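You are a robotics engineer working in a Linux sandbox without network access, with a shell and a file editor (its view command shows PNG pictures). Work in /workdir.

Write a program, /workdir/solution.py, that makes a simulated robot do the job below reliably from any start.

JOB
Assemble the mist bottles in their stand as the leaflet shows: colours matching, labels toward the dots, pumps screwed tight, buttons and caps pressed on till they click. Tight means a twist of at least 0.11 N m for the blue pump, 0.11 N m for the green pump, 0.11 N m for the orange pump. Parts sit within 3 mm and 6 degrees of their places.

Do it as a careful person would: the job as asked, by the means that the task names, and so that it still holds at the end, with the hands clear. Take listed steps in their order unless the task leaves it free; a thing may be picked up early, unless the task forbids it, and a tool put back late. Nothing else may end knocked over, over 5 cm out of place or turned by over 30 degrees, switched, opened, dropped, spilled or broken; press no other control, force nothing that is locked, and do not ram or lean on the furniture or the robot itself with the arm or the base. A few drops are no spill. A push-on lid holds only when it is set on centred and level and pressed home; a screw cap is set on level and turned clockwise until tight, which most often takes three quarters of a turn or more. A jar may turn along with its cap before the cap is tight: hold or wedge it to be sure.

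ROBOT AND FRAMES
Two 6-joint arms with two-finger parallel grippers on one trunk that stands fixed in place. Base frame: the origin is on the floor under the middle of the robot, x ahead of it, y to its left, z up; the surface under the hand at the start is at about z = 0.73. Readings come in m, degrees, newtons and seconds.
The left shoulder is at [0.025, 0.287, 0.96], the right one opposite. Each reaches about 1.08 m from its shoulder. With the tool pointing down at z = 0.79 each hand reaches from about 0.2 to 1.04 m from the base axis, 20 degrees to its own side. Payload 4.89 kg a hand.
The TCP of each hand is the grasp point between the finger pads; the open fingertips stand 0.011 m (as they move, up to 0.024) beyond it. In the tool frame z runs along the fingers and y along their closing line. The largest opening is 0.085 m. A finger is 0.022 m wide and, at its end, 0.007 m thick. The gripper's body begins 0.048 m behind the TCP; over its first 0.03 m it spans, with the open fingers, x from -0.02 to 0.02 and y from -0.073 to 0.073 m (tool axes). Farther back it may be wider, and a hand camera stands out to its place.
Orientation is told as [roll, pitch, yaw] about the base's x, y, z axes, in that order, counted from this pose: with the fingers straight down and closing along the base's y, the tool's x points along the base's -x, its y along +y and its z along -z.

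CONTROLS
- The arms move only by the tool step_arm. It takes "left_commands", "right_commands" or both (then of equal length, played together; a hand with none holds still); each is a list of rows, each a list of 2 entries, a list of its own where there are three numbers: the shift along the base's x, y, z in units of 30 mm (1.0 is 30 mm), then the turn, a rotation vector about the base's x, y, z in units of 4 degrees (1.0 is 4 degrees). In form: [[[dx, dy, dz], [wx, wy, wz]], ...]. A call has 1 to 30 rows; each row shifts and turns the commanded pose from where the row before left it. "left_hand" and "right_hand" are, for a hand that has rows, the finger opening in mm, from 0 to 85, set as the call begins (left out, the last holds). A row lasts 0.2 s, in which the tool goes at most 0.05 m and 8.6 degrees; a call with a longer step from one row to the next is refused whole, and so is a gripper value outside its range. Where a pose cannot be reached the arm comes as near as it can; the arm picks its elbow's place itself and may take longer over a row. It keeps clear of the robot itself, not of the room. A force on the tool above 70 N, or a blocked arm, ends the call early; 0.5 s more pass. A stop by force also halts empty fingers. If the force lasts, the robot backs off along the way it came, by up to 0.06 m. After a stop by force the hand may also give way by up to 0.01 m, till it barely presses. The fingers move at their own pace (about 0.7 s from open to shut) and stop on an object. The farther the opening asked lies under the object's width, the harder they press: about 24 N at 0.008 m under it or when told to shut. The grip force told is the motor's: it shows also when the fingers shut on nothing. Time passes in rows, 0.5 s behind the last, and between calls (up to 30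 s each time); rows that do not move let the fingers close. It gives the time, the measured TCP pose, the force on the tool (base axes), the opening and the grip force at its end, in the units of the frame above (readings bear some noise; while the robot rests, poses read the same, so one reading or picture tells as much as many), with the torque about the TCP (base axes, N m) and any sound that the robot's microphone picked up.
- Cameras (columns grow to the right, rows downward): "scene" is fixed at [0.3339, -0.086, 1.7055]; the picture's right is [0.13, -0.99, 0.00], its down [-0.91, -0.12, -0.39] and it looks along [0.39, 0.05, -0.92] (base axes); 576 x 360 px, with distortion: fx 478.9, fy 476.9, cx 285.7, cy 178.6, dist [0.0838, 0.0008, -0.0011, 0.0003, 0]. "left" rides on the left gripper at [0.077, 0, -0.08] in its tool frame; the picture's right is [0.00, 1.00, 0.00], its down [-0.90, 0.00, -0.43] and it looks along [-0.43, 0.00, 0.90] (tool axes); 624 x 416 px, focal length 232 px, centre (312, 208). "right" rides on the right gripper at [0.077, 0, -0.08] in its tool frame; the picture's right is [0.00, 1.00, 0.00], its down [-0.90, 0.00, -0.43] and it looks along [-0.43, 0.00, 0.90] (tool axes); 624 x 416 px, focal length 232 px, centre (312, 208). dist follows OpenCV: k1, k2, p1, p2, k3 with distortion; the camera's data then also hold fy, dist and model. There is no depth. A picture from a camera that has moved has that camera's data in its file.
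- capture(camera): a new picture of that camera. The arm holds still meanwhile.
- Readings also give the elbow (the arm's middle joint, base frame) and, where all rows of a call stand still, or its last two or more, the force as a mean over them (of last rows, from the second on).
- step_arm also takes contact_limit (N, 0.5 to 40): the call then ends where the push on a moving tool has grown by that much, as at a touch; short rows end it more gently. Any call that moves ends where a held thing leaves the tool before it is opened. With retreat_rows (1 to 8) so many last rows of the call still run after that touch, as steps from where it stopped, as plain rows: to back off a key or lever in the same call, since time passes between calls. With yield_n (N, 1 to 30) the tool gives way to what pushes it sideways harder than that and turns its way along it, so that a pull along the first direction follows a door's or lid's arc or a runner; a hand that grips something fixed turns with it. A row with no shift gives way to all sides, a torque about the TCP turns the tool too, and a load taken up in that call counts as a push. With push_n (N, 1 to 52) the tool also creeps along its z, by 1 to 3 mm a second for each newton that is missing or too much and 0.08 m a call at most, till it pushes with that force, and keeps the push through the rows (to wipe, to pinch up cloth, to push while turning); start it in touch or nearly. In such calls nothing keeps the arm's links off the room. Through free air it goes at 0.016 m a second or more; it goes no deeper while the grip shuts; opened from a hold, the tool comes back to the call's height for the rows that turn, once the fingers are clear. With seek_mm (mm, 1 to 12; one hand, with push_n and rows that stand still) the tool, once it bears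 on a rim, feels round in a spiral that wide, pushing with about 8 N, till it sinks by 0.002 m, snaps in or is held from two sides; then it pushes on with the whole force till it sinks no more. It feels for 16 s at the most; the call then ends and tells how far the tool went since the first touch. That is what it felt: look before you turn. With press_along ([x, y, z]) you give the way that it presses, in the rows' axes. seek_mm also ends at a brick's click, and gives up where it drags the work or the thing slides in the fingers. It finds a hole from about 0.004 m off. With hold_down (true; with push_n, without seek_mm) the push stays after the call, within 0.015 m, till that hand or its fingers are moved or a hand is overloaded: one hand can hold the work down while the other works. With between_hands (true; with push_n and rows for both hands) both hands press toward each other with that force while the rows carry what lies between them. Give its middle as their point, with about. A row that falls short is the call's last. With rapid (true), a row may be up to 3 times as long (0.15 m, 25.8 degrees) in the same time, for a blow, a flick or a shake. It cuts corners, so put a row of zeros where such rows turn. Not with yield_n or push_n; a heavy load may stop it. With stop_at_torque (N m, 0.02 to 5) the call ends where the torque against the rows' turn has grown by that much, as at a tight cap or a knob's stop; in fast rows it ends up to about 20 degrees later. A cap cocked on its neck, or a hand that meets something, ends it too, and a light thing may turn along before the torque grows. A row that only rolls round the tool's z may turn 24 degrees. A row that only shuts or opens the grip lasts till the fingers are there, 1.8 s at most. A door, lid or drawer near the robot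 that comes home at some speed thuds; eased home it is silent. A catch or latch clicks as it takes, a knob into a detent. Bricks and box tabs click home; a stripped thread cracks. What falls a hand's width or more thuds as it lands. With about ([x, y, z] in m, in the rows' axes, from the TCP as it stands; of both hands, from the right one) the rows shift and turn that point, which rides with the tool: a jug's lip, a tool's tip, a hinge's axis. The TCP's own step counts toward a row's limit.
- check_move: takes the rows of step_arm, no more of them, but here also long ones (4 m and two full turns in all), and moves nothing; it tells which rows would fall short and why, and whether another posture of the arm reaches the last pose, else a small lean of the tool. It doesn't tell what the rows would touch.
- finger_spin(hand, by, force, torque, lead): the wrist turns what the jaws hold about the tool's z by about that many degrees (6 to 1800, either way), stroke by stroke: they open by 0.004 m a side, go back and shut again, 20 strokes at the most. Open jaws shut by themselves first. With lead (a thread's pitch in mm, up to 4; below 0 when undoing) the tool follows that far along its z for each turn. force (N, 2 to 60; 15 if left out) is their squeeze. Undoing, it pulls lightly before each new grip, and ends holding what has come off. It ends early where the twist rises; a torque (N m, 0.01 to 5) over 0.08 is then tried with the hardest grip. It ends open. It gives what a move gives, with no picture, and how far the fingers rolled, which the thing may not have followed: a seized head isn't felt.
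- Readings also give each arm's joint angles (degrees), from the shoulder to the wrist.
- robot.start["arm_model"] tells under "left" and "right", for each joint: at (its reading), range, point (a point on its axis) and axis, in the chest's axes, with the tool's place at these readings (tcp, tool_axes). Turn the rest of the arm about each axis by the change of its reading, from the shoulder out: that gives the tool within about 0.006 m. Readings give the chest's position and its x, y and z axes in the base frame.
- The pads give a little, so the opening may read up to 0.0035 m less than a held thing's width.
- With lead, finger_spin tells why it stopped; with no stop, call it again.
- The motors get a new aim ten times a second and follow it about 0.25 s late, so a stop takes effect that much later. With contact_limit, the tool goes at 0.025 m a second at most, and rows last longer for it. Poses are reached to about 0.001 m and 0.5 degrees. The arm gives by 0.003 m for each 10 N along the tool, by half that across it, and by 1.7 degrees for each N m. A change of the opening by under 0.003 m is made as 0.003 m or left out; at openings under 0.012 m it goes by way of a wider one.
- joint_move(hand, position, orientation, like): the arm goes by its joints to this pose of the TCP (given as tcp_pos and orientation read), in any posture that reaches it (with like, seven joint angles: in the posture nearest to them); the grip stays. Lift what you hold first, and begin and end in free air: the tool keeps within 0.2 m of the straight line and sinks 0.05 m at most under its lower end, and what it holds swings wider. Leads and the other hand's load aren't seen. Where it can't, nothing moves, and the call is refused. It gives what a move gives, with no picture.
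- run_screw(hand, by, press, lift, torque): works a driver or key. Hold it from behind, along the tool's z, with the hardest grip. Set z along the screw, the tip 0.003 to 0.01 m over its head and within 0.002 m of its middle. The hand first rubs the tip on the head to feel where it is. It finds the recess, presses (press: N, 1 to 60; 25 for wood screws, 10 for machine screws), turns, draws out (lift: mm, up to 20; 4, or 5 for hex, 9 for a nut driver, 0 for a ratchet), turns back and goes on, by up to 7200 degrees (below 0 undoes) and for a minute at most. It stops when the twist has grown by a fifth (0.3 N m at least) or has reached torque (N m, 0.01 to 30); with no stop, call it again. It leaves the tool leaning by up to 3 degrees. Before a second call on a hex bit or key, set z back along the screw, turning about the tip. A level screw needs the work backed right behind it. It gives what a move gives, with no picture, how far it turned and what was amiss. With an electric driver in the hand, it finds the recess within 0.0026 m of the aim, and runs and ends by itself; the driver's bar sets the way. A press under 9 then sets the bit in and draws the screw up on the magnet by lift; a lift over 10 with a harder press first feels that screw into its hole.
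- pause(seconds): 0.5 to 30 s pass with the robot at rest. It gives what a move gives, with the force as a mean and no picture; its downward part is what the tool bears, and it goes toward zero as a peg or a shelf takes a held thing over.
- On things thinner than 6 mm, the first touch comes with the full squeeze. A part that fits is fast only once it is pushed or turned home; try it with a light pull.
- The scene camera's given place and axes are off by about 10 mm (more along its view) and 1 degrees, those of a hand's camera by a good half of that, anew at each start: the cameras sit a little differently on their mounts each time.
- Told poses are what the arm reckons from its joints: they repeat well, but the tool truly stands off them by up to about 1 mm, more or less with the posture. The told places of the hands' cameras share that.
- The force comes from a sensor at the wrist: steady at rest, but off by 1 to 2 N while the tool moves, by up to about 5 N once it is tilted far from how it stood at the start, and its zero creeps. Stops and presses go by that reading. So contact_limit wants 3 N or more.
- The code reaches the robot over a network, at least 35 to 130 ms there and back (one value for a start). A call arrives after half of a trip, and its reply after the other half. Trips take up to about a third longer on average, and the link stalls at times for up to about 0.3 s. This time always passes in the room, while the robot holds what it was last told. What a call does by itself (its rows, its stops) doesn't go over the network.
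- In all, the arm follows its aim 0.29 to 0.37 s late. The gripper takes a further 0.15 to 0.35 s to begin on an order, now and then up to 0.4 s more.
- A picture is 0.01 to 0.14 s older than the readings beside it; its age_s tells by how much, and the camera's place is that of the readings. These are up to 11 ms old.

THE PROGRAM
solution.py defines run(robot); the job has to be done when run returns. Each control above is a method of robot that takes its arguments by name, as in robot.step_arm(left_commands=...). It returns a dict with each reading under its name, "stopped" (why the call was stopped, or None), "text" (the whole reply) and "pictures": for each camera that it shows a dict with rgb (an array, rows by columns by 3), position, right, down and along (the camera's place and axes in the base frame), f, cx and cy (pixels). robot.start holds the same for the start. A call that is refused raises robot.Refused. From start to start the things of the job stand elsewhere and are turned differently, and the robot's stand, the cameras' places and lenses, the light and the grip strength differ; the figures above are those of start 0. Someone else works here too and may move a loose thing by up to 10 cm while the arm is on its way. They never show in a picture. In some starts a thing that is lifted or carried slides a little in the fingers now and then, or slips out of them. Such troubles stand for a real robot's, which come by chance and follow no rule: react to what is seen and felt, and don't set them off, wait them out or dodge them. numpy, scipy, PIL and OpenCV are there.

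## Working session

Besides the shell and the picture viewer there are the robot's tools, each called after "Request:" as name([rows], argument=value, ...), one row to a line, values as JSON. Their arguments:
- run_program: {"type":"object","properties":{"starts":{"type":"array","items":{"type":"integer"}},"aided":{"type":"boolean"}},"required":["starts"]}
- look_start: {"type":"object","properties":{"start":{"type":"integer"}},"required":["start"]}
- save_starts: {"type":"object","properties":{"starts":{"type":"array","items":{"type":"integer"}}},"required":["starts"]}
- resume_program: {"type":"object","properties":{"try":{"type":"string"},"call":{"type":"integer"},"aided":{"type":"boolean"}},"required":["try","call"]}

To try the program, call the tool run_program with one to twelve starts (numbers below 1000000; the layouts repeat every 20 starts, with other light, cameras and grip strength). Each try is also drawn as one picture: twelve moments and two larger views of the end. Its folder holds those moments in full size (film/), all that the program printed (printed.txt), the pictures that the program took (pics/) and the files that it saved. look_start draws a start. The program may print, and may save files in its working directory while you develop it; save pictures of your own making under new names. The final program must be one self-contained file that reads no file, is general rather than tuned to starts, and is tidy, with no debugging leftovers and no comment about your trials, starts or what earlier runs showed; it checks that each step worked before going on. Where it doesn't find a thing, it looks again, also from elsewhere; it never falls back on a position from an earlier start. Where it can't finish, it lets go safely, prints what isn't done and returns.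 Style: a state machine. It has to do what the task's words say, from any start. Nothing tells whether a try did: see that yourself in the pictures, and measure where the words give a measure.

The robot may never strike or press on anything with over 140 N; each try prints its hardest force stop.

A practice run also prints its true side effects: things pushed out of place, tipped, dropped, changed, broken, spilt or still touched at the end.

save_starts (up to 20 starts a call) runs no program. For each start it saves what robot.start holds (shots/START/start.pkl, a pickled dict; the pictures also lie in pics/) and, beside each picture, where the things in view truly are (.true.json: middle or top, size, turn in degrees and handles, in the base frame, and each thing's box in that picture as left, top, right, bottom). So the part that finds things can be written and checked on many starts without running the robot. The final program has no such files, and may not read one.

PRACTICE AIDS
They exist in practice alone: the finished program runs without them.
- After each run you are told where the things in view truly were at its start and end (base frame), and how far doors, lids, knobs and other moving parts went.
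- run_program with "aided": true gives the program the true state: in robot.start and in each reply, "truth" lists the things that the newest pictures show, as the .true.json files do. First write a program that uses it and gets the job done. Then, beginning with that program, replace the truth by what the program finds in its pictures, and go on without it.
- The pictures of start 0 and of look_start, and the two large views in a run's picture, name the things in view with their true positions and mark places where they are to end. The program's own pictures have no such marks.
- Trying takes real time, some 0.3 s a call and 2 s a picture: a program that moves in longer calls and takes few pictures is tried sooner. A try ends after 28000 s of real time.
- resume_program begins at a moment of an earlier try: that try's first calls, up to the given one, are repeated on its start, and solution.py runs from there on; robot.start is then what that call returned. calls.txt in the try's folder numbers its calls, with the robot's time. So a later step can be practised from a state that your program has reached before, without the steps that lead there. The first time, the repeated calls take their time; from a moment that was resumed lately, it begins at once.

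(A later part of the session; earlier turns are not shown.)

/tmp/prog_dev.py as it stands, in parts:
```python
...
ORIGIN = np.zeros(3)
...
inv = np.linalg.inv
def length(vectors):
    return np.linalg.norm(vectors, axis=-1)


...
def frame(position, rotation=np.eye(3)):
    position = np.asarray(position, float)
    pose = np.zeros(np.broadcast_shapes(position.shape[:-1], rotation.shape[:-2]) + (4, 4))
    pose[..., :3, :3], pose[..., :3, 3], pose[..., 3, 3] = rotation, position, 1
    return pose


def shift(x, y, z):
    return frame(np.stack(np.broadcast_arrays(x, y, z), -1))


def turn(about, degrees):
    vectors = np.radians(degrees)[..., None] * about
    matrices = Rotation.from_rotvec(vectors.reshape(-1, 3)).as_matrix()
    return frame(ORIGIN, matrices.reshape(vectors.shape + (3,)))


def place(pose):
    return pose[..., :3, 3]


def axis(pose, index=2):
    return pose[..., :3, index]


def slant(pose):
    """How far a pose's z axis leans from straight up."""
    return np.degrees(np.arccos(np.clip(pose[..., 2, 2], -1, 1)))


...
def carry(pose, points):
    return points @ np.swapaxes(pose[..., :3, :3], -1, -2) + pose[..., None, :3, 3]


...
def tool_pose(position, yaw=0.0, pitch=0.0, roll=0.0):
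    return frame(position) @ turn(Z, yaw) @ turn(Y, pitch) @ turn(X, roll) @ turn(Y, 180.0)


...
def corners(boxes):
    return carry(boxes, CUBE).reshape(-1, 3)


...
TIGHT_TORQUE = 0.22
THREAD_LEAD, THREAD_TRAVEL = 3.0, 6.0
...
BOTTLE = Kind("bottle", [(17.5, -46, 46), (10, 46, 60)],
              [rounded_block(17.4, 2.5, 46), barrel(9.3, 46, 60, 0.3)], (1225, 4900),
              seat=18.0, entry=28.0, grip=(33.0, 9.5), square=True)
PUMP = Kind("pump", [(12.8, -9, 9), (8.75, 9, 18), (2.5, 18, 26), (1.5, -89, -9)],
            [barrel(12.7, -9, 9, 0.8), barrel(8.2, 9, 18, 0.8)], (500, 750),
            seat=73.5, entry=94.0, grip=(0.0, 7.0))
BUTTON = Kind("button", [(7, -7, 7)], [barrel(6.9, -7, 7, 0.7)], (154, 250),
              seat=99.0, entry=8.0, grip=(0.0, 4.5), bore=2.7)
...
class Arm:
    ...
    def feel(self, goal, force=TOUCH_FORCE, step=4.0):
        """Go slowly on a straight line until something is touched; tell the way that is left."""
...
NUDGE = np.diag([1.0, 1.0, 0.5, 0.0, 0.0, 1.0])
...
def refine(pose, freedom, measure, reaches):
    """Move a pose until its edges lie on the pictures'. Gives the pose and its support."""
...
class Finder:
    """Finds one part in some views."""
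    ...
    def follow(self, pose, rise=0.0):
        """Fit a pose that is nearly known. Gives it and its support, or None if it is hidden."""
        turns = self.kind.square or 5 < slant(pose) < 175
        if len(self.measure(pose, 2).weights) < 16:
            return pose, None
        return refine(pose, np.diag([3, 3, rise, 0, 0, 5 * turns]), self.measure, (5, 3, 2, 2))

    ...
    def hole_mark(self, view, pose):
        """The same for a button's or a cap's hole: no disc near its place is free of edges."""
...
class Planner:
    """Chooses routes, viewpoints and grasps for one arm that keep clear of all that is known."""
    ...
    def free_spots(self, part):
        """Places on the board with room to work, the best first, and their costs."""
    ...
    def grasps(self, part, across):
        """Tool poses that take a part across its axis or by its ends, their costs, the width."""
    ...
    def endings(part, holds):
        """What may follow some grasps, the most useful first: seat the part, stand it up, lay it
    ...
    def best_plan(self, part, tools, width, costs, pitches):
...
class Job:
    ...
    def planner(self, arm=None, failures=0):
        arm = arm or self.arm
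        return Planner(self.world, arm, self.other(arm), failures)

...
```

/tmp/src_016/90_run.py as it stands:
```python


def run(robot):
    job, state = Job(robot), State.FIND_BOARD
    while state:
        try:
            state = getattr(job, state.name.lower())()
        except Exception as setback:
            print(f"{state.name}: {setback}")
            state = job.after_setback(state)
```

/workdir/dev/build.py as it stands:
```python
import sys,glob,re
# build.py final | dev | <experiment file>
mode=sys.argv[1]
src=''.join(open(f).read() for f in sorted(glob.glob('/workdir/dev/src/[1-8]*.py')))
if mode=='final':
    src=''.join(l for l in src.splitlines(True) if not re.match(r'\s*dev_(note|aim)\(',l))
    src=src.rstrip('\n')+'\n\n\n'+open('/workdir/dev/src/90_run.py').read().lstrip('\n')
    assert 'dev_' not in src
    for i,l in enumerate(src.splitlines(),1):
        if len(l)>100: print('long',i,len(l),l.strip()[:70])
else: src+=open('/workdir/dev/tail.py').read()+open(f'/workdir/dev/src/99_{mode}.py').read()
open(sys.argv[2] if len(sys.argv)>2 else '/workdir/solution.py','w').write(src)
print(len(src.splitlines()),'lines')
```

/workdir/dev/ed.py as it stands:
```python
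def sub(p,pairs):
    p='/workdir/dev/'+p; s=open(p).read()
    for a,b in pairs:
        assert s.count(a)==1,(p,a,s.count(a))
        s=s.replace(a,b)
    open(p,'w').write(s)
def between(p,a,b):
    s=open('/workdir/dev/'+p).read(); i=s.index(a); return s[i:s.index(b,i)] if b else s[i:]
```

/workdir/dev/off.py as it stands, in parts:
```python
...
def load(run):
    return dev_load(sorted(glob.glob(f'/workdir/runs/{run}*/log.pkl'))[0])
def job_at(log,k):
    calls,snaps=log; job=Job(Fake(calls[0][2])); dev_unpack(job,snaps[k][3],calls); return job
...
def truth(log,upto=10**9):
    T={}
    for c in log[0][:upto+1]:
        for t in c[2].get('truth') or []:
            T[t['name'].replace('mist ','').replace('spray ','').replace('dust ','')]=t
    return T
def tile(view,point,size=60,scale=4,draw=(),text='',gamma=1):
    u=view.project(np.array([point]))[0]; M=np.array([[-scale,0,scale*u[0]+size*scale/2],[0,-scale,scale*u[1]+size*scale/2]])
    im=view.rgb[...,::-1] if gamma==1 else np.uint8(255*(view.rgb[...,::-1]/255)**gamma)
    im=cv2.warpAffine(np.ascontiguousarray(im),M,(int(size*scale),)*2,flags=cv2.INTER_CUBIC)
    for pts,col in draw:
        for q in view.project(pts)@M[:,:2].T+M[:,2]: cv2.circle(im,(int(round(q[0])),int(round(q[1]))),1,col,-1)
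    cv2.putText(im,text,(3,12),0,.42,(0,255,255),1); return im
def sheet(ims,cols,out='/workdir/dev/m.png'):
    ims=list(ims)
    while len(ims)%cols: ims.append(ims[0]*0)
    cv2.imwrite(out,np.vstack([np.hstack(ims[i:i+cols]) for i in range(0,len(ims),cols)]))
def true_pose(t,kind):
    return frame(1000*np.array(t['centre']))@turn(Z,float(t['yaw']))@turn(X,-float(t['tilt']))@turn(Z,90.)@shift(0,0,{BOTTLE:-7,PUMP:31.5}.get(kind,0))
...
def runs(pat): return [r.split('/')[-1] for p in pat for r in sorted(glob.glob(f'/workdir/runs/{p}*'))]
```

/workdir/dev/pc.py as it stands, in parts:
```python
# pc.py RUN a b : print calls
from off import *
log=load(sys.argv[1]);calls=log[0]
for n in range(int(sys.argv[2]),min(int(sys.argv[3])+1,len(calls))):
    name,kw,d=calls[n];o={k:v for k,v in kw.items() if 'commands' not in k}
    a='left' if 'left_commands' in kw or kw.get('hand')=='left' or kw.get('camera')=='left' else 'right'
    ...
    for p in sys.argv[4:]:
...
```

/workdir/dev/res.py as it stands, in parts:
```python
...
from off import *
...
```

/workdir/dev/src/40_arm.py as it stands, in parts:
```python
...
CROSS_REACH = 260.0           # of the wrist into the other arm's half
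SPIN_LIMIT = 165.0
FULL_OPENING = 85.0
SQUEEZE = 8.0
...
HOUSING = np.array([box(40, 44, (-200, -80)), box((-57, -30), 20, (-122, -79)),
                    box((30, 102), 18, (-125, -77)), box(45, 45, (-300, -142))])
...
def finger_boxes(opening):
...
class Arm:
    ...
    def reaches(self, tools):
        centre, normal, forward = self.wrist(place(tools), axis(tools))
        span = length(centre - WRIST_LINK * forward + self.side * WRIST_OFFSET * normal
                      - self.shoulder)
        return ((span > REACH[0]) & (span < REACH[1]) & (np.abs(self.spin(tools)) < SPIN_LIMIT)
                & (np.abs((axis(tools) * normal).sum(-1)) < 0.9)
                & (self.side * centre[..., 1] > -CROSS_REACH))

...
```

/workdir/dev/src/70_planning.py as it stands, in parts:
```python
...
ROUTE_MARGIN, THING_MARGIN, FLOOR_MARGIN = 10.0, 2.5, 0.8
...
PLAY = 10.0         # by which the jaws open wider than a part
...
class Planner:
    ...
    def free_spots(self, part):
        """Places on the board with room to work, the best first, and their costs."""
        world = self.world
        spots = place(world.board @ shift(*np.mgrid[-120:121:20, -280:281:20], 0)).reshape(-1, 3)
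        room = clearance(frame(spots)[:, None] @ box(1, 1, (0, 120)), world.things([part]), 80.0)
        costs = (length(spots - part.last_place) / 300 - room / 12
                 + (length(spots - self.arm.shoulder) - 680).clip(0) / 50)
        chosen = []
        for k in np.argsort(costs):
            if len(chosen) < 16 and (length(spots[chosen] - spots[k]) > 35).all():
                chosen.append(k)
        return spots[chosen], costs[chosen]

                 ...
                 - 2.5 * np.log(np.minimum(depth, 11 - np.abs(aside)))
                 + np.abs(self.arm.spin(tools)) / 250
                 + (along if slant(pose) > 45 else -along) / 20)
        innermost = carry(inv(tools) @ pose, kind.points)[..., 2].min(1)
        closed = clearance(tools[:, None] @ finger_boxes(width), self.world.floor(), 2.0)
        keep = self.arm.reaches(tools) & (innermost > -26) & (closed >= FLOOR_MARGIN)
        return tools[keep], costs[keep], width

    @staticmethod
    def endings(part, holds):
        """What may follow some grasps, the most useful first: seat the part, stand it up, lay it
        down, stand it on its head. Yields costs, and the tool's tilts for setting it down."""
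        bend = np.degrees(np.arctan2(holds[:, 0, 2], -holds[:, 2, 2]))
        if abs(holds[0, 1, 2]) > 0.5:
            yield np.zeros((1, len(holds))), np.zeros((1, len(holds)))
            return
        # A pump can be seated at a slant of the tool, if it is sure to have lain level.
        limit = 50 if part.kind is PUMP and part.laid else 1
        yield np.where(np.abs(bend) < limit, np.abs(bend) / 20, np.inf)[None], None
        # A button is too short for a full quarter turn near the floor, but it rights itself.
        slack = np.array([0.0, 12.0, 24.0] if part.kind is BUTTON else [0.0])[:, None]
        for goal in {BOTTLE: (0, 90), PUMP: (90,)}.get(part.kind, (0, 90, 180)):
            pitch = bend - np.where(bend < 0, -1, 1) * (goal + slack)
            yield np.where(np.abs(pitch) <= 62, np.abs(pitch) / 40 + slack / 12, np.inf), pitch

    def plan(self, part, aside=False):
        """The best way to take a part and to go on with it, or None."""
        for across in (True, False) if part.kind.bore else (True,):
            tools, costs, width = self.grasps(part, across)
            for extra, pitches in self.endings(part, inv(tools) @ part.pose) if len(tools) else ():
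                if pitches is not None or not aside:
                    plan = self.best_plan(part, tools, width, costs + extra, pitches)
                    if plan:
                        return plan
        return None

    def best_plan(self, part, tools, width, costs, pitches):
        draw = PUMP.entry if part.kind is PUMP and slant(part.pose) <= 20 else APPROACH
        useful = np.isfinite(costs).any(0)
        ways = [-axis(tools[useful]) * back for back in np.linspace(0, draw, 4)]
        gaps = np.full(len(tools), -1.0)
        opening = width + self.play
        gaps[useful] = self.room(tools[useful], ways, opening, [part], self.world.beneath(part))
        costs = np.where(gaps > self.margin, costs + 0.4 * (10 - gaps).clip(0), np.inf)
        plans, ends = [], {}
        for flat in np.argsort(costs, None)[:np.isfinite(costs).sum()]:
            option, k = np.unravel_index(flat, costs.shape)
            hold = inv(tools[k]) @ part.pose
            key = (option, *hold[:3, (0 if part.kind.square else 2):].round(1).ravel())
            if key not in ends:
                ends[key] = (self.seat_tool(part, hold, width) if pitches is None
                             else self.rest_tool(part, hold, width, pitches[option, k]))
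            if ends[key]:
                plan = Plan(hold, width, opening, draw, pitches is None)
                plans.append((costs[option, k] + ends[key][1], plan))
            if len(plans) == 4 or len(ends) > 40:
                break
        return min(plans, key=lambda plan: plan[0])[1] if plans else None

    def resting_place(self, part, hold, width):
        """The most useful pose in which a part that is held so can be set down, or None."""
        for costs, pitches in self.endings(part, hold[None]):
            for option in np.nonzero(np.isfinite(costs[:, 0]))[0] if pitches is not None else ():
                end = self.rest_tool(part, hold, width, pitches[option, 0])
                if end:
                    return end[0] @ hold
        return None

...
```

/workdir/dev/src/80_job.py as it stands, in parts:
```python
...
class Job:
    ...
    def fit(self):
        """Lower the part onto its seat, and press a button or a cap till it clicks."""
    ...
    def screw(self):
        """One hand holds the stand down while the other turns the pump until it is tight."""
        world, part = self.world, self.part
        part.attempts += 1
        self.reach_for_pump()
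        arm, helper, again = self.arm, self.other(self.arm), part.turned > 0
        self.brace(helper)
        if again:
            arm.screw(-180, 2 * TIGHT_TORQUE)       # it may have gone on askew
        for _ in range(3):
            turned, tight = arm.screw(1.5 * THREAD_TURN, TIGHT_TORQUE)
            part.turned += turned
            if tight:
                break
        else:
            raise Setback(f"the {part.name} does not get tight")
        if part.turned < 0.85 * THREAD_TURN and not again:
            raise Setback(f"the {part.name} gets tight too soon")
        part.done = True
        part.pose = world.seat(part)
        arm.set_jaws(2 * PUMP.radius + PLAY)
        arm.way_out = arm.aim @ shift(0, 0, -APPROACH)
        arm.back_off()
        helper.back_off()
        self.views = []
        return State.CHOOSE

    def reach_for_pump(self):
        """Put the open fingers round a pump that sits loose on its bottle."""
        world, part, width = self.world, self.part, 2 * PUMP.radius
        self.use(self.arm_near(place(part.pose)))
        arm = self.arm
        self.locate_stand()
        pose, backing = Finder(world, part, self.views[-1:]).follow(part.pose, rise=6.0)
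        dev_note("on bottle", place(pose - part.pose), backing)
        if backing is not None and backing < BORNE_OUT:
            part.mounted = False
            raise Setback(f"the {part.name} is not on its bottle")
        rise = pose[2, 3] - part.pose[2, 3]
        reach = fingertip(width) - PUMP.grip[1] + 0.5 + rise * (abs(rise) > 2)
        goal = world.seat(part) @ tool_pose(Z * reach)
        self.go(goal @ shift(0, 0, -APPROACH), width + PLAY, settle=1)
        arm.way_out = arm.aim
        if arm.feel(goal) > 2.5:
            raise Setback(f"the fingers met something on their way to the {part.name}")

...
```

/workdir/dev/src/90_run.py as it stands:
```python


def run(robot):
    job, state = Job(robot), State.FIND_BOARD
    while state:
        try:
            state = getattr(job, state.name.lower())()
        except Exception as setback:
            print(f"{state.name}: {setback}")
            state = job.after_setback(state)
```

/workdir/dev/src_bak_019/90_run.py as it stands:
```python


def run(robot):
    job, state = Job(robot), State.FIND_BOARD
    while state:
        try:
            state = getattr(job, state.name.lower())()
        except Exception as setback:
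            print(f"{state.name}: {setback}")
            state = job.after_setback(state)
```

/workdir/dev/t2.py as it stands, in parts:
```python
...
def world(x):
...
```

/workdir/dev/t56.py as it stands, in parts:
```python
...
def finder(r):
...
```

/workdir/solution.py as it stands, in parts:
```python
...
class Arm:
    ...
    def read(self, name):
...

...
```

```bash
cd /workdir/dev; cat > t65.py <<'EOF'
from off import *
import time
log=load(sys.argv[1]);calls,snaps=log
k=[k for k,s in enumerate(snaps) if s[1]=='PLAN' and s[2]==int(sys.argv[2])][0]
job=job_at(log,k);p=job.part
for q in job.world.parts:
    if not q.mounted: print(q.name,None if q.pose is None else place(q.pose).round())
print('board',place(job.world.board))
pl=job.planner(job.arm,p.attempts)
print(pl.free_spots(p))
rt=Planner.rest_tool
def spy(self,part,hold,width,pitch):
    r=rt(self,part,hold,width,pitch); print('   rest',place(hold).round(1),axis(hold).round(2),round(pitch),r and round(r[1],2)); return r
Planner.rest_tool=spy
tools,costs,width=pl.grasps(p,True); print(len(tools))
for extra,pitches in pl.endings(p,inv(tools)@p.pose):
    t0=time.time();print('ending',np.isfinite(extra).sum()); r=pl.best_plan(p,tools,width,costs+extra,pitches); print(r is not None,time.time()-t0)
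EOF
python t65.py 020_start10 390 | cut -c1-120 | awk 'NR<45 || /ending|True|False/'
```

```text
blue cap [ 545. -239.  756.]
board [665.54   0.15 741.84]
(array([[ 545.21, -239.68,  741.84],
       [ 545.27, -199.68,  741.84],
       [ 585.21, -239.74,  741.84],
       [ 545.16, -279.68,  741.84],
       [ 585.27, -199.74,  741.84],
       [ 585.16, -279.74,  741.84],
       [ 625.21, -239.79,  741.84],
       [ 625.27, -199.79,  741.84],
       [ 625.16, -279.79,  741.84],
       [ 665.21, -239.85,  741.84],
       [ 665.16, -279.85,  741.84],
       [ 665.27, -199.85,  741.84],
       [ 545.32, -159.68,  741.84],
       [ 585.32, -159.74,  741.84],
       [ 625.32, -159.79,  741.84],
       [ 665.32, -159.85,  741.84]]), array([-6.62, -6.53, -6.53, -6.52, -6.47, -6.47, -6.4 , -6.37, -6.36, -5.26, -5.24
24236
ending 0
False 0.0054323673248291016
ending 0
False 0.005411386489868164
ending 11151
   rest [ 0.   0.  17.4] [-0.75  0.    0.66] -41 None
   rest [ 0.   0.  17.4] [-0.71 -0.    0.71] -45 None
   rest [ 0.  -0.  17.4] [-0.66  0.    0.75] -49 None
   rest [-0.  -0.  17.4] [-0.61  0.    0.79] -52 None
   rest [ 0.  -0.  17.4] [-0.5   0.    0.87] -60 None
   rest [ 0.  -0.  17.4] [0.5  0.   0.87] 60 None
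   rest [ 0.   0.  17.4] [-0.79 -0.    0.61] -37 None
   rest [ 0.   0.  17.4] [0.56 0.   0.83] 56 None
   rest [-0.  -0.  17.4] [-0.87 -0.    0.5 ] -30 None
   rest [ 0.   0.  17.4] [ 0.79 -0.    0.61] 38 None
   rest [ 0.   0.  17.4] [ 0.75 -0.    0.66] 41 None
   rest [ 0.   0.  17.4] [0.71 0.   0.71] 45 None
   rest [-0.   0.  17.4] [ 0.66 -0.    0.75] 49 None
   rest [-2.5  0.  17.4] [-0.75  0.    0.66] -41 None
   rest [-2.5  0.  17.4] [-0.71 -0.    0.71] -45 None
   rest [-2.5 -0.  17.4] [-0.66  0.    0.75] -49 None
   rest [-2.5 -0.  17.4] [-0.61  0.    0.79] -52 None
   rest [ 2.5 -0.  17.4] [-0.5   0.    0.87] -60 None
   rest [-2.5 -0.  17.4] [-0.5   0.    0.87] -60 None
   rest [ 2.5 -0.  17.4] [0.5  0.   0.87] 60 None
False 3.9158427715301514
ending 24236
True 8.334280490875244
```

```bash
cd /workdir/dev; awk -F'[][]' '$2>=367 && $2<=371' ../runs/020_start10/notes.txt | cut -c1-100; cat > t66.py <<'EOF'
# wrong ends: plans whose axis is opposite to the true one
from off import *
ims=[];N=0
for run in runs(sys.argv[1:]):
  log=load(run);calls,snaps=log
  for k,s in enumerate(snaps):
    if s[1]=='PLAN' and k+1<len(snaps):
        job=job_at(log,k);p=job.part;t=truth(log,s[2]).get(p.name)
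        if not p.kind.bore or not t: continue
        N+=1
        if axis(true_pose(t,p.kind))@axis(p.pose)<0:
            print(run,s[2],p.name,t['tilt'])
            for v in job.close_views:
                f=Finder(job.world,p,[v]); ap=refine(p.pose,NUDGE,f.measure,(3,2))[0]
                m=[f.hole_mark(v,ap@fl) for fl in turn(Y,np.array([0.,180.]))]
                ims.append(tile(v,place(p.pose),size=80,scale=3,text='%s %.2f %.2f'%(run[-2:],*m),gamma=.7))
print(N); sheet(ims,6)
EOF
python t66.py 019 020
```

```text
[367] t=928 real=973 cpu=76 CHOOSE green cap right
[367] t=928 real=973 cpu=76 LOOK blue cap right
    [369] look [ 540.13 -242.88  752.91] 90.0 0.82 0.35
[369] t=932 real=976 cpu=77 LOOK blue cap right
    [371] look [ 540.48 -243.4   752.86] 90.0 0.8 1.22
[371] t=936 real=980 cpu=79 PLAN blue cap right
[371] t=936 real=981 cpu=80 PICK blue cap right
019_start10 410 orange button 90
019_start10 431 blue cap 90
019_start10 451 blue cap 90
019_start10 489 green cap 90
019_start3 260 green cap 90
019_start3 316 orange cap 90
019_start3 354 blue cap 90
019_start34 359 blue cap 90
019_start34 380 blue cap 90
019_start34 418 green cap 90
019_start35 330 green cap 90
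019_start35 370 blue cap 90
019_start35 391 blue cap 90
019_start35 429 orange cap 90
019_start36 405 blue cap 90
019_start36 443 orange cap 90
019_start36 462 orange cap 90
019_start37 357 green cap 90
019_start37 415 orange cap 90
019_start38 304 green button 90
019_start42 214 green button 90
019_start42 233 green button 90
019_start42 286 green button 90
019_start42 324 blue cap 90
019_start44 313 orange cap 90
019_start44 368 green cap 90
020_start10 263 blue cap 90
020_start10 272 orange cap 90
020_start10 291 orange cap 90
020_start10 333 green cap 90
020_start10 371 blue cap 90
020_start10 542 blue cap 90
020_start34 275 blue cap 90
020_start34 295 blue cap 90
020_start34 335 green cap 90
020_start35 254 green cap 90
020_start35 294 blue cap 90
020_start35 315 blue cap 90
020_start35 355 orange cap 90
020_start36 376 blue cap 90
020_start36 415 orange cap 90
020_start36 434 orange cap 90
020_start37 296 green cap 90
020_start37 316 green cap 90
020_start37 335 green cap 90
020_start37 374 orange cap 90
020_start38 399 blue cap 90
020_start39 260 orange button 90
020_start39 299 blue cap 89
020_start39 338 green cap 90
020_start40 351 blue cap 90
020_start40 370 blue cap 90
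020_start41 276 orange cap 90
020_start41 316 blue cap 90
020_start41 336 blue cap 90
020_start41 395 green cap 90
020_start43 311 green cap 89
020_start43 385 blue cap 90
020_start43 424 orange cap 90
020_start45 380 green cap 90
020_start45 399 green cap 90
020_start46 295 blue cap 89
292
```

View /workdir/dev/m.png

```text
read_image /workdir/dev/m.png failed: ret.returncode=1, ret.stderr=b'convert: the picture is 1440x5280 pixels; each side may be at most 4096\n'
```

```bash
cd /workdir/dev; cat > t66.py <<'EOF'
# wrong ends: lying parts that came to stand the other way up than planned
from off import *
ims=[];N=0
for run in runs(sys.argv[1:]):
  log=load(run);calls,snaps=log
  for k,s in enumerate(snaps[:-4]):
    if s[1]=='PLAN' and [x[1] for x in snaps[k+1:k+4]]==['PICK','SET_DOWN','LOOK']:
        job=job_at(log,k);p=job.part
        if not p.kind.bore or not 80<slant(p.pose)<100: continue
        after=job_at(log,k+3).part.pose; t=truth(log,snaps[k+4][2]).get(p.name)
        if not t or after is None or abs(after[2,2])<.7 or 20<t['tilt']<160: continue
        N+=1
        if (after[2,2]>0)!=(t['tilt']<90):
            print(run,s[2],p.name,t['tilt'])
            for v in job.close_views:
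                f=Finder(job.world,p,[v]); ap=refine(p.pose,NUDGE,f.measure,(3,2))[0]
                m=[f.hole_mark(v,ap@fl) for fl in turn(Y,np.array([0.,180.]))]
                ims.append(tile(v,place(p.pose),size=80,scale=4,text='%s %.2f %.2f'%(run[-2:],*m),gamma=.6))
print(N); sheet(ims,4)
EOF
python t66.py 019 020
```

```text
020_start10 371 blue cap 180
77
```

View /workdir/dev/m.png

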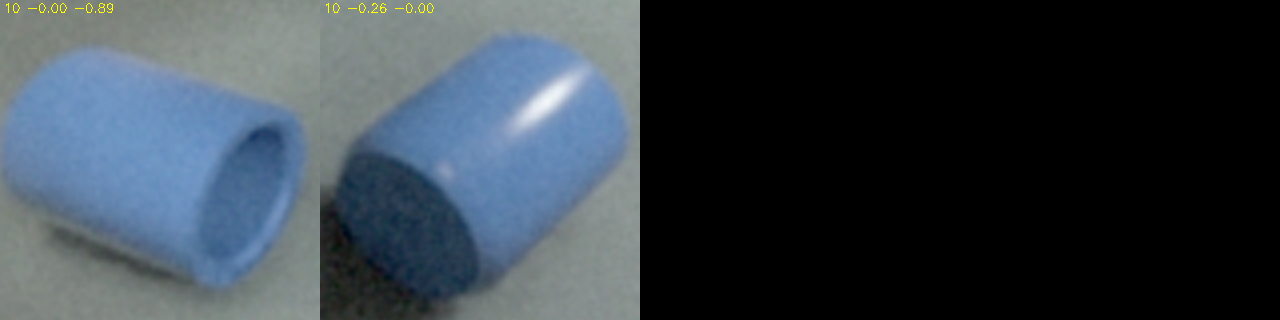

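```bash
cd /workdir/dev; python - <<'EOF'
from ed import *
old=between('src/70_planning.py','    @staticmethod\n    def endings','    def plan(self')
sub('src/70_planning.py',[(old,'''    @staticmethod
    def endings(part, holds, width):
        """What may follow some grasps, the most useful first: seat the part, stand it up, lay it
        down, stand it on its head. Yields costs, and the tool's tilts for setting it down."""
        bend = np.degrees(np.arctan2(holds[:, 0, 2], -holds[:, 2, 2]))
        if abs(holds[0, 1, 2]) > 0.5:
            yield np.zeros((1, len(holds))), np.zeros((1, len(holds)))
            return
        # A pump can be seated at a slant of the tool, if it is sure to have lain level.
        limit = 50 if part.kind is PUMP and part.laid else 1
        yield np.where(np.abs(bend) < limit, np.abs(bend) / 20, np.inf)[None], None
        # A button is too short for a full quarter turn near the floor, but it rights itself.
        slack = np.array([0.0, 12.0, 24.0] if part.kind is BUTTON else [0.0])[:, None]
        hand = corners(np.concatenate([finger_boxes(width + PLAY), HOUSING]))
        for goal in {BOTTLE: (0, 90), PUMP: (90,)}.get(part.kind, (0, 90, 180)):
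            pitch = bend - np.where(bend < 0, -1, 1) * (goal + slack)
            up = tool_pose(ORIGIN, 0.0, pitch)[..., 2, :3, None]
            gaps = (hand @ up).min((2, 3)) - (carry(holds, part.kind.points) @ up).min((2, 3))
            possible = (np.abs(pitch) <= 62) & (gaps >= FLOOR_MARGIN)
            yield np.where(possible, np.abs(pitch) / 40 + slack / 12, np.inf), pitch

'''),
('''            for extra, pitches in self.endings(part, inv(tools) @ part.pose) if len(tools) else ():
''','''            holds = inv(tools) @ part.pose
            for extra, pitches in self.endings(part, holds, width) if len(tools) else ():
'''),
('self.endings(part, hold[None])','self.endings(part, hold[None], width)'),
('''        costs = (length(spots - part.last_place) / 300 - room / 12
''','''        away = length((spots - part.last_place)[:, :2])
        costs = (away / 300 + 3 * (away < 15 * part.attempts) - room / 12
'''),
('''        """Places on the board with room to work, the best first, and their costs."""
''','''        """Places on the board with room to work, the best first, and their costs.

        The more trouble a part has given, the farther they are from where it was.
        """
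'''),
('''            key = (option, *hold[:3, (0 if part.kind.square else 2):].round(1).ravel())
''','''            key = (option, *hold[:3, (0 if part.kind.square else 2):].round(1).ravel())
''')])
sub('src/40_arm.py',[('''                & (self.side * centre[..., 1] > -CROSS_REACH))''','''                & (self.side * centre[..., 1] > -CROSS_REACH) & (length(centre[..., :2]) > TRUNK))'''),
('''SPIN_LIMIT = 165.0
''','''TRUNK = 160.0                 # how far the wrist keeps from its axis
SPIN_LIMIT = 165.0
''')])
EOF
sed -i 's/pl.endings(p,inv(tools)@p.pose)/pl.endings(p,inv(tools)@p.pose,width)/' t65.py; python t65.py 020_start10 390 | cut -c1-120 | awk '/rest|ending|True|False/'
cat > t67.py <<'EOF'
# replan all PLAN states: compare the outcome class with the logged one
from off import *
import multiprocessing as mp,time
def cls(job,pl):
    if pl is None: return 'none'
    if pl.direct: return 'direct'
    r=job.planner().resting_place(job.part,pl.hold,pl.width)
    return 'norest' if r is None else '%d>%d'%(round(slant(job.part.pose)/90)*90,round(slant(r)/90)*90)
def one(run):
    log=load(run);calls,snaps=log;out=[]
    for k,s in enumerate(snaps[:-1]):
        if s[1]=='PLAN' and snaps[k+1][1]=='PICK' and snaps[k+1][2]==s[2]:
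            job=job_at(log,k+1); old=job.plan_made
            if old.direct: continue
            t0=time.process_time(); pl=job.planner(job.arm,job.part.attempts-1).plan(job.part,job.aside); t=time.process_time()-t0
            out.append((job.part.kind.name,cls(job,old),cls(job,pl),t,run,s[2]))
    return out
if __name__=='__main__':
    R=sum(mp.Pool(2).map(one,runs(sys.argv[1:])),[])
    import collections
    for k,v in sorted(collections.Counter(r[:3] for r in R).items()): print(k,v)
    print(np.percentile([r[3] for r in R],[50,90,100]))
EOF
time python t67.py 019 020
```

```text
ending 0
False 0.0055010318756103516
ending 0
False 0.006158351898193359
ending 3789
   rest [ 0.   0.  19.9] [-0.79 -0.    0.61] -37 0.12
   rest [ 0.  -0.  19.9] [-0.87 -0.    0.5 ] -30 0.0
True 1.0953104496002197
ending 22789
   rest [ 0.   0.  17.4] [-0. -0.  1.] 0 0.0
True 7.818403959274292
('bottle', '90>0', '90>0') 3
('bottle', '90>90', '90>90') 1
('button', '0>0', '0>0') 5
('button', '180>90', '180>90') 2
('button', '90>0', '90>0') 10
('button', '90>90', '90>0') 8
('button', '90>90', '90>90') 3
('cap', '180>180', '180>90') 7
('cap', '180>90', '180>90') 5
('cap', '90>0', '90>0') 58
('cap', '90>90', '90>0') 22
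('cap', '90>90', '90>90') 28
[0.46 0.76 2.21]
real	1m11.129s
user	2m5.631s
sys	0m6.324s
```

```bash
cd /workdir/dev; grep -n "SCREW\|screwed\|CHOOSE" ../runs/020_start34/notes.txt | sed -n 5,14p; python - <<'EOF'
s=open('res.py').read()
if 'EDIT' not in s:
    s=s.replace("pics={","import os; exec(os.environ.get('EDIT',''))\npics={")
    s+="open('/workdir/solution.py','a').write(os.environ.get('TAIL',''))\n"
    open('res.py','w').write(s)
EOF
```

```text
51:[89] t=197 real=251 cpu=32 CHOOSE blue bottle left
64:[108] t=233 real=281 cpu=34 SCREW green pump right
69:    [118] screwed 716.0
70:[122] t=321 real=385 cpu=37 CHOOSE green pump right
83:[142] t=357 real=417 cpu=39 SCREW orange pump right
88:    [152] screwed 726.0
89:[156] t=442 real=540 cpu=42 CHOOSE orange pump right
102:[175] t=479 real=568 cpu=45 SCREW blue pump right
107:    [187] screwed 718.0
108:[191] t=570 real=670 cpu=47 CHOOSE blue pump left
```

```bash
cd /workdir/dev; EDIT="snap['parts'][4].update(done=False,turned=300.0)" TAIL="DEV['stop']=lambda job,state: state is State.LOOK" python res.py 020_start34 122 dev SCREW
```

```text
2138 lines
SCREW 122
```

Request:
resume_program(try="020_start34", call=122, aided=true)

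```text
start 34: the program ran to its end; ended at 366 s after 16 calls; force stops 0; side effects: none; picture: runs/021_start34/film.png
truly, at the start (base frame, m): blue mist bottle middle [0.568, 0.294, 0.795], turned -18.0 degrees; green mist bottle middle [0.668, 0.159, 0.795], turned 21.0 degrees; orange mist bottle middle [0.568, 0.139, 0.795], turned 53.0 degrees; blue pump middle [0.7, -0.28, 0.807], turned -90.0 degrees; blue spray button middle [0.491, 0.1, 0.749], turned -109.0 degrees; blue dust cap middle [0.5, -0.098, 0.753], turned -142.0 degrees; green pump middle [0.7, -0.17, 0.807], turned -90.0 degrees; green spray button middle [0.569, -0.127, 0.749], turned -144.0 degrees; green dust cap middle [0.659, -0.254, 0.753], turned -11.0 degrees; orange pump middle [0.7, -0.225, 0.807], turned -90.0 degrees; orange spray button middle [0.473, -0.171, 0.749], turned 87.0 degrees; orange dust cap middle [0.597, -0.372, 0.741], turned -75.0 degrees; mist bottle leaflet middle [0.883, 0.0, 0.863], turned -90.0 degrees; bottle stand middle [0.569, 0.0, 0.76], turned -90.0 degrees; mist bottle board middle [0.615, 0.0, 0.78], turned -90.0 degrees
truly, at the end (base frame, m): blue mist bottle middle [0.576, 0.062, 0.803], turned -90.0 degrees; green mist bottle middle [0.575, 0.0, 0.803], turned -90.0 degrees; orange mist bottle middle [0.576, -0.063, 0.803], turned -90.0 degrees; blue pump middle [0.7, -0.28, 0.807], turned -90.0 degrees; blue spray button middle [0.491, 0.1, 0.749], turned -109.0 degrees; blue dust cap middle [0.498, -0.097, 0.753], turned 133.0 degrees; green pump middle [0.575, 0.0, 0.82], turned -119.0 degrees; green spray button middle [0.569, -0.127, 0.749], turned -144.0 degrees; green dust cap middle [0.658, -0.256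, 0.753], turned -101.0 degrees; orange pump middle [0.7, -0.225, 0.807], turned -90.0 degrees; orange spray button middle [0.473, -0.171, 0.749], turned 87.0 degrees; orange dust cap middle [0.597, -0.372, 0.741], turned -75.0 degrees; bottle stand middle [0.569, 0.0, 0.76], turned -90.0 degrees; mist bottle board middle [0.615, 0.0, 0.78], turned -90.0 degrees; mist bottle leaflet middle [0.883, 0.0, 0.863], turned -90.0 degrees
[11] SCREW: the orange pump gets tight too soon
t=366 real=318 cpu=5 calls=16
```

```bash
cd /workdir/dev; EDIT="snap['parts'][4].update(done=False,turned=300.0); snap['job']['part']=('@part',4)" TAIL="DEV['stop']=lambda job,state: state is State.LOOK" python res.py 020_start34 122 dev SCREW
```

```text
2138 lines
SCREW 122
```

Request:
resume_program(try="020_start34", call=122, aided=true)

```text
start 34: the program ran to its end; ended at 378 s after 16 calls; force stops 0; side effects: none; picture: runs/022_start34/film.png
truly, at the start (base frame, m): blue mist bottle middle [0.568, 0.294, 0.795], turned -18.0 degrees; green mist bottle middle [0.668, 0.159, 0.795], turned 21.0 degrees; orange mist bottle middle [0.568, 0.139, 0.795], turned 53.0 degrees; blue pump middle [0.7, -0.28, 0.807], turned -90.0 degrees; blue spray button middle [0.491, 0.1, 0.749], turned -109.0 degrees; blue dust cap middle [0.5, -0.098, 0.753], turned -142.0 degrees; green pump middle [0.7, -0.17, 0.807], turned -90.0 degrees; green spray button middle [0.569, -0.127, 0.749], turned -144.0 degrees; green dust cap middle [0.659, -0.254, 0.753], turned -11.0 degrees; orange pump middle [0.7, -0.225, 0.807], turned -90.0 degrees; orange spray button middle [0.473, -0.171, 0.749], turned 87.0 degrees; orange dust cap middle [0.597, -0.372, 0.741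], turned -75.0 degrees; mist bottle leaflet middle [0.883, 0.0, 0.863], turned -90.0 degrees; bottle stand middle [0.569, 0.0, 0.76], turned -90.0 degrees; mist bottle board middle [0.615, 0.0, 0.78], turned -90.0 degrees
truly, at the end (base frame, m): blue mist bottle middle [0.576, 0.062, 0.803], turned -90.0 degrees; green mist bottle middle [0.574, -0.001, 0.803], turned -90.0 degrees; orange mist bottle middle [0.575, -0.063, 0.803], turned -90.0 degrees; blue pump middle [0.7, -0.28, 0.807], turned -90.0 degrees; blue spray button middle [0.491, 0.1, 0.749], turned -109.0 degrees; blue dust cap middle [0.498, -0.097, 0.753], turned 133.0 degrees; green pump middle [0.574, -0.001, 0.82], turned -119.0 degrees; green spray button middle [0.569, -0.127, 0.749], turned -144.0 degrees; green dust cap middle [0.659, -0.256, 0.753], turned -101.0 degrees; orange pump middle [0.7, -0.225, 0.807], turned -90.0 degrees; orange spray button middle [0.473, -0.171, 0.749], turned 87.0 degrees; orange dust cap middle [0.597, -0.372, 0.741], turned -75.0 degrees; bottle stand middle [0.569, -0.001, 0.76], turned -90.0 degrees; mist bottle board middle [0.615, 0.0, 0.78], turned -90.0 degrees; mist bottle leaflet middle [0.883, 0.0, 0.863], turned -90.0 degrees
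t=378 real=71 cpu=5 calls=16
```

```bash
cd /workdir/dev; cat ../runs/022*/notes.txt | cut -c1-130; python pc.py 022 8 18 "green pump" | cut -c1-210
```

```text
[0] t=0 real=0 cpu=1 SCREW green pump right
    [3] located [-0.32 -0.42 -0.08] 0.12 0.75
    [3] on bottle [0.1  0.49 0.  ] 0.37
    [9] braced 6.29
    [11] call finger_spin None it has come off its thread and is still held
    [11] screwed -180.0
    [12] call finger_spin None the twist at the wrist rose to the torque asked for
    [12] screwed 184.0
[16] t=378 real=71 cpu=5 CHOOSE green pump right
[16] t=378 real=71 cpu=5 LOOK orange pump right
8 step_ar l 8 [  0.   0. -18.] {'contact_limit': 5.0} -> [523.1  77.2 800.7] [  0.4 -55.   -0.3] [0.6 1.3 0.7] 0.0203 stopped in row 8 (left hand): the force on the tool changed by as much 
          green pump [575.   0. 820.] -119.0 0
9 step_ar l 3 [ 0.   0.  -6.3] {'contact_limit': 5.0} -> [523.1  77.2 800.7] [  0.4 -55.   -0.3] [0.2 0.9 0.7] 0.0203 stopped in row 3 (left hand): the force on the tool changed by as much 
          green pump [575.   0. 820.] -119.0 0
10 step_ar l 5 [0. 0. 0.] {'push_n': 32.0, 'press_along': [0, 0, -1], 'hold_down': True} -> [522.4  77.1 800.1] [  0.1 -56.6   0.1] [-1.6  5.9 31.8] 0.0208  
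          green pump [575.   0. 820.] -119.0 0
11 finger_ r 0 [0. 0. 0.] {'hand': 'right', 'by': -180, 'torque': 0.44, 'lead': -3.0} -> [574.6   1.1 881.9] [   0.3    0.1 -179.6] [-0.2 -0.9 -0.1] 0.0255 it has come off its thread and is still held 
          green pump [574.   0. 827.] 61.0 1
12 finger_ r 0 [0. 0. 0.] {'hand': 'right', 'by': 1080.0, 'torque': 0.22, 'lead': 3.0} -> [573.4   1.2 881.9] [-0.5 -0.6 43. ] [-0.9  0.7  3.9] 0.0385 the twist at the wrist rose to the torque asked for 
          green pump [578.  -4. 821.] -119.0 5
13 step_ar r 1 [0. 0. 0.] {'right_hand': 35.6} -> [573.9   0.9 882.2] [-0.6 -0.6 43. ] [-0.5  0.5  4.4] 0.0356  
          green pump [578.  -4. 821.] -119.0 5
14 step_ar r 1 [-0.6 -0.  45. ] {} -> [573.7   0.7 926.2] [-0.3 -0.6 43. ] [-0.6  0.4  0.3] 0.0356  
          green pump [574.  -1. 820.] -119.0 0
15 step_ar l 2 [ 0.  0. 21.] {} -> [523.4  77.3 808.7] [  0.2 -55.2   0. ] [-0.3  0.7 -0.4] 0.0203  
          green pump [574.  -1. 820.] -119.0 0
16 step_ar l 2 [-37.7  -0.8  42.5] {} -> [485.7  77.  850.5] [ -0.1 -54.6   0.1] [-0.6  1.  -0.5] 0.0203  
          green pump [574.  -1. 820.] -119.0 0
```

```bash
cd /workdir/dev; python - <<'EOF'
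from ed import *
sub('src/80_job.py',[('''        if again:
            arm.screw(-180, 2 * TIGHT_TORQUE)       # it may have gone on askew
''','''        if again:
            # It may have gone on askew. Undoing it also lifts the bottle a little.
            before = place(arm.aim)
            arm.screw(-180, 2 * TIGHT_TORQUE)
            arm.feel(frame(before, arm.aim[:3, :3]), step=2.0)
'''),
('''        pose, backing = Finder(world, part, self.views[-1:]).follow(part.pose, rise=6.0)
''','''        finder = Finder(world, part, self.views[-1:])
        pose, backing = max((finder.follow(shift(0, 0, -down) @ part.pose, rise=6.0)
                             for down in ((0, THREAD_TRAVEL) if part.turned else (0,))),
                            key=lambda fit: fit[1] or 0)
''')])
EOF
EDIT="snap['parts'][4].update(done=False,turned=300.0); snap['job']['part']=('@part',4)" TAIL="DEV['stop']=lambda job,state: state is State.LOOK" python res.py 020_start34 122 dev SCREW
```

```text
2144 lines
SCREW 122
```

Request:
resume_program(try="020_start34", call=122, aided=true)

```text
start 34: the program ran to its end; ended at 382 s after 17 calls; force stops 0; side effects: none; picture: runs/023_start34/film.png
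truly, at the start (base frame, m): blue mist bottle middle [0.568, 0.294, 0.795], turned -18.0 degrees; green mist bottle middle [0.668, 0.159, 0.795], turned 21.0 degrees; orange mist bottle middle [0.568, 0.139, 0.795], turned 53.0 degrees; blue pump middle [0.7, -0.28, 0.807], turned -90.0 degrees; blue spray button middle [0.491, 0.1, 0.749], turned -109.0 degrees; blue dust cap middle [0.5, -0.098, 0.753], turned -142.0 degrees; green pump middle [0.7, -0.17, 0.807], turned -90.0 degrees; green spray button middle [0.569, -0.127, 0.749], turned -144.0 degrees; green dust cap middle [0.659, -0.254, 0.753], turned -11.0 degrees; orange pump middle [0.7, -0.225, 0.807], turned -90.0 degrees; orange spray button middle [0.473, -0.171, 0.749], turned 87.0 degrees; orange dust cap middle [0.597, -0.372, 0.741], turned -75.0 degrees; mist bottle leaflet middle [0.883, 0.0, 0.863], turned -90.0 degrees; bottle stand middle [0.569, 0.0, 0.76], turned -90.0 degrees; mist bottle board middle [0.615, 0.0, 0.78], turned -90.0 degrees
truly, at the end (base frame, m): blue mist bottle middle [0.576, 0.062, 0.803], turned -90.0 degrees; green mist bottle middle [0.575, -0.001, 0.803], turned -91.0 degrees; orange mist bottle middle [0.576, -0.063, 0.803], turned -90.0 degrees; blue pump middle [0.7, -0.28, 0.807], turned -90.0 degrees; blue spray button middle [0.491, 0.1, 0.749], turned -109.0 degrees; blue dust cap middle [0.498, -0.097, 0.753], turned 133.0 degrees; green pump middle [0.575, -0.001, 0.82], turned -120.0 degrees; green spray button middle [0.569, -0.127, 0.749], turned -144.0 degrees; green dust cap middle [0.658, -0.256, 0.753], turned -101.0 degrees; orange pump middle [0.7, -0.225, 0.807], turned -90.0 degrees; orange spray button middle [0.473, -0.171, 0.749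], turned 87.0 degrees; orange dust cap middle [0.597, -0.372, 0.741], turned -75.0 degrees; bottle stand middle [0.569, 0.0, 0.76], turned -90.0 degrees; mist bottle board middle [0.615, 0.0, 0.78], turned -90.0 degrees; mist bottle leaflet middle [0.883, 0.0, 0.863], turned -90.0 degrees
t=382 real=89 cpu=7 calls=17
```

```bash
cd /workdir/dev; cat ../runs/023*/notes.txt | cut -c1-130; python pc.py 023 10 18 "green pump" | cut -c1-210
```

```text
[0] t=0 real=0 cpu=1 SCREW green pump right
    [3] located [-0.35 -0.45 -0.07] 0.07 0.74
    [3] on bottle [-0.05  0.63 -6.17] 0.74
    [9] braced 6.18
    [11] call finger_spin None it has come off its thread and is still held
    [11] screwed -180.0
    [13] call finger_spin None the twist at the wrist rose to the torque asked for
    [13] screwed 185.0
[17] t=382 real=89 cpu=7 CHOOSE green pump right
[17] t=382 real=89 cpu=7 LOOK orange pump right
10 step_ar l 5 [0. 0. 0.] {'push_n': 32.0, 'press_along': [0, 0, -1], 'hold_down': True} -> [522.   61.8 800.2] [ -0.3 -56.6   0.4] [-0.4  3.5 30.3] 0.0203  
          green pump [575.   0. 820.] -119.0 0
11 finger_ r 0 [0. 0. 0.] {'hand': 'right', 'by': -180, 'torque': 0.44, 'lead': -3.0} -> [573.9   0.1 874.4] [ -0.1   0.6 179.6] [ 0.3  0.8 -1. ] 0.0255 it has come off its thread and is still held 
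          green pump [574.   0. 826.] 61.0 1
12 step_ar r 4 [ 0.6 -0.6 -6.4] {'contact_limit': 5.0} -> [574.5  -0.6 869.8] [ -0.4   0.5 179.6] [-0.4  2.1  3.9] 0.0255  
          green pump [574.  -1. 821.] 61.0 1
13 finger_ r 0 [0. 0. 0.] {'hand': 'right', 'by': 1080.0, 'torque': 0.22, 'lead': 3.0} -> [574.1  -0.2 868.8] [-0.6 -0.7 40.6] [-0.1 -0.2  0.1] 0.0385 the twist at the wrist rose to the torque asked for 
          green pump [575.  -1. 820.] -120.0 0
14 step_ar r 1 [0. 0. 0.] {'right_hand': 35.6} -> [573.7  -0.2 869.1] [-0.7 -0.8 40.6] [-0.1  0.2  0.2] 0.0351  
          green pump [575.  -1. 820.] -120.0 0
15 step_ar r 1 [-0.7  0.  45. ] {} -> [573.2  -0.2 913.7] [-0.7 -0.8 40.6] [-0.2  0.  -0.5] 0.0351  
          green pump [575.  -1. 820.] -120.0 0
16 step_ar l 2 [ 0.  0. 21.] {} -> [522.6  61.3 807.2] [  0.4 -54.9  -0.6] [-0.8  1.2 -0.5] 0.0203  
          green pump [575.  -1. 820.] -120.0 0
17 step_ar l 2 [-36.8  -0.3  44. ] {} -> [486.3  61.5 851.9] [ -0.2 -55.3   0.4] [-0.2  0.8 -0.5] 0.0203  
          green pump [575.  -1. 820.] -120.0 0
```

```bash
cd /workdir/dev; python build.py final /tmp/final.py; python build.py dev
```

```text
1990 lines
2144 lines
```

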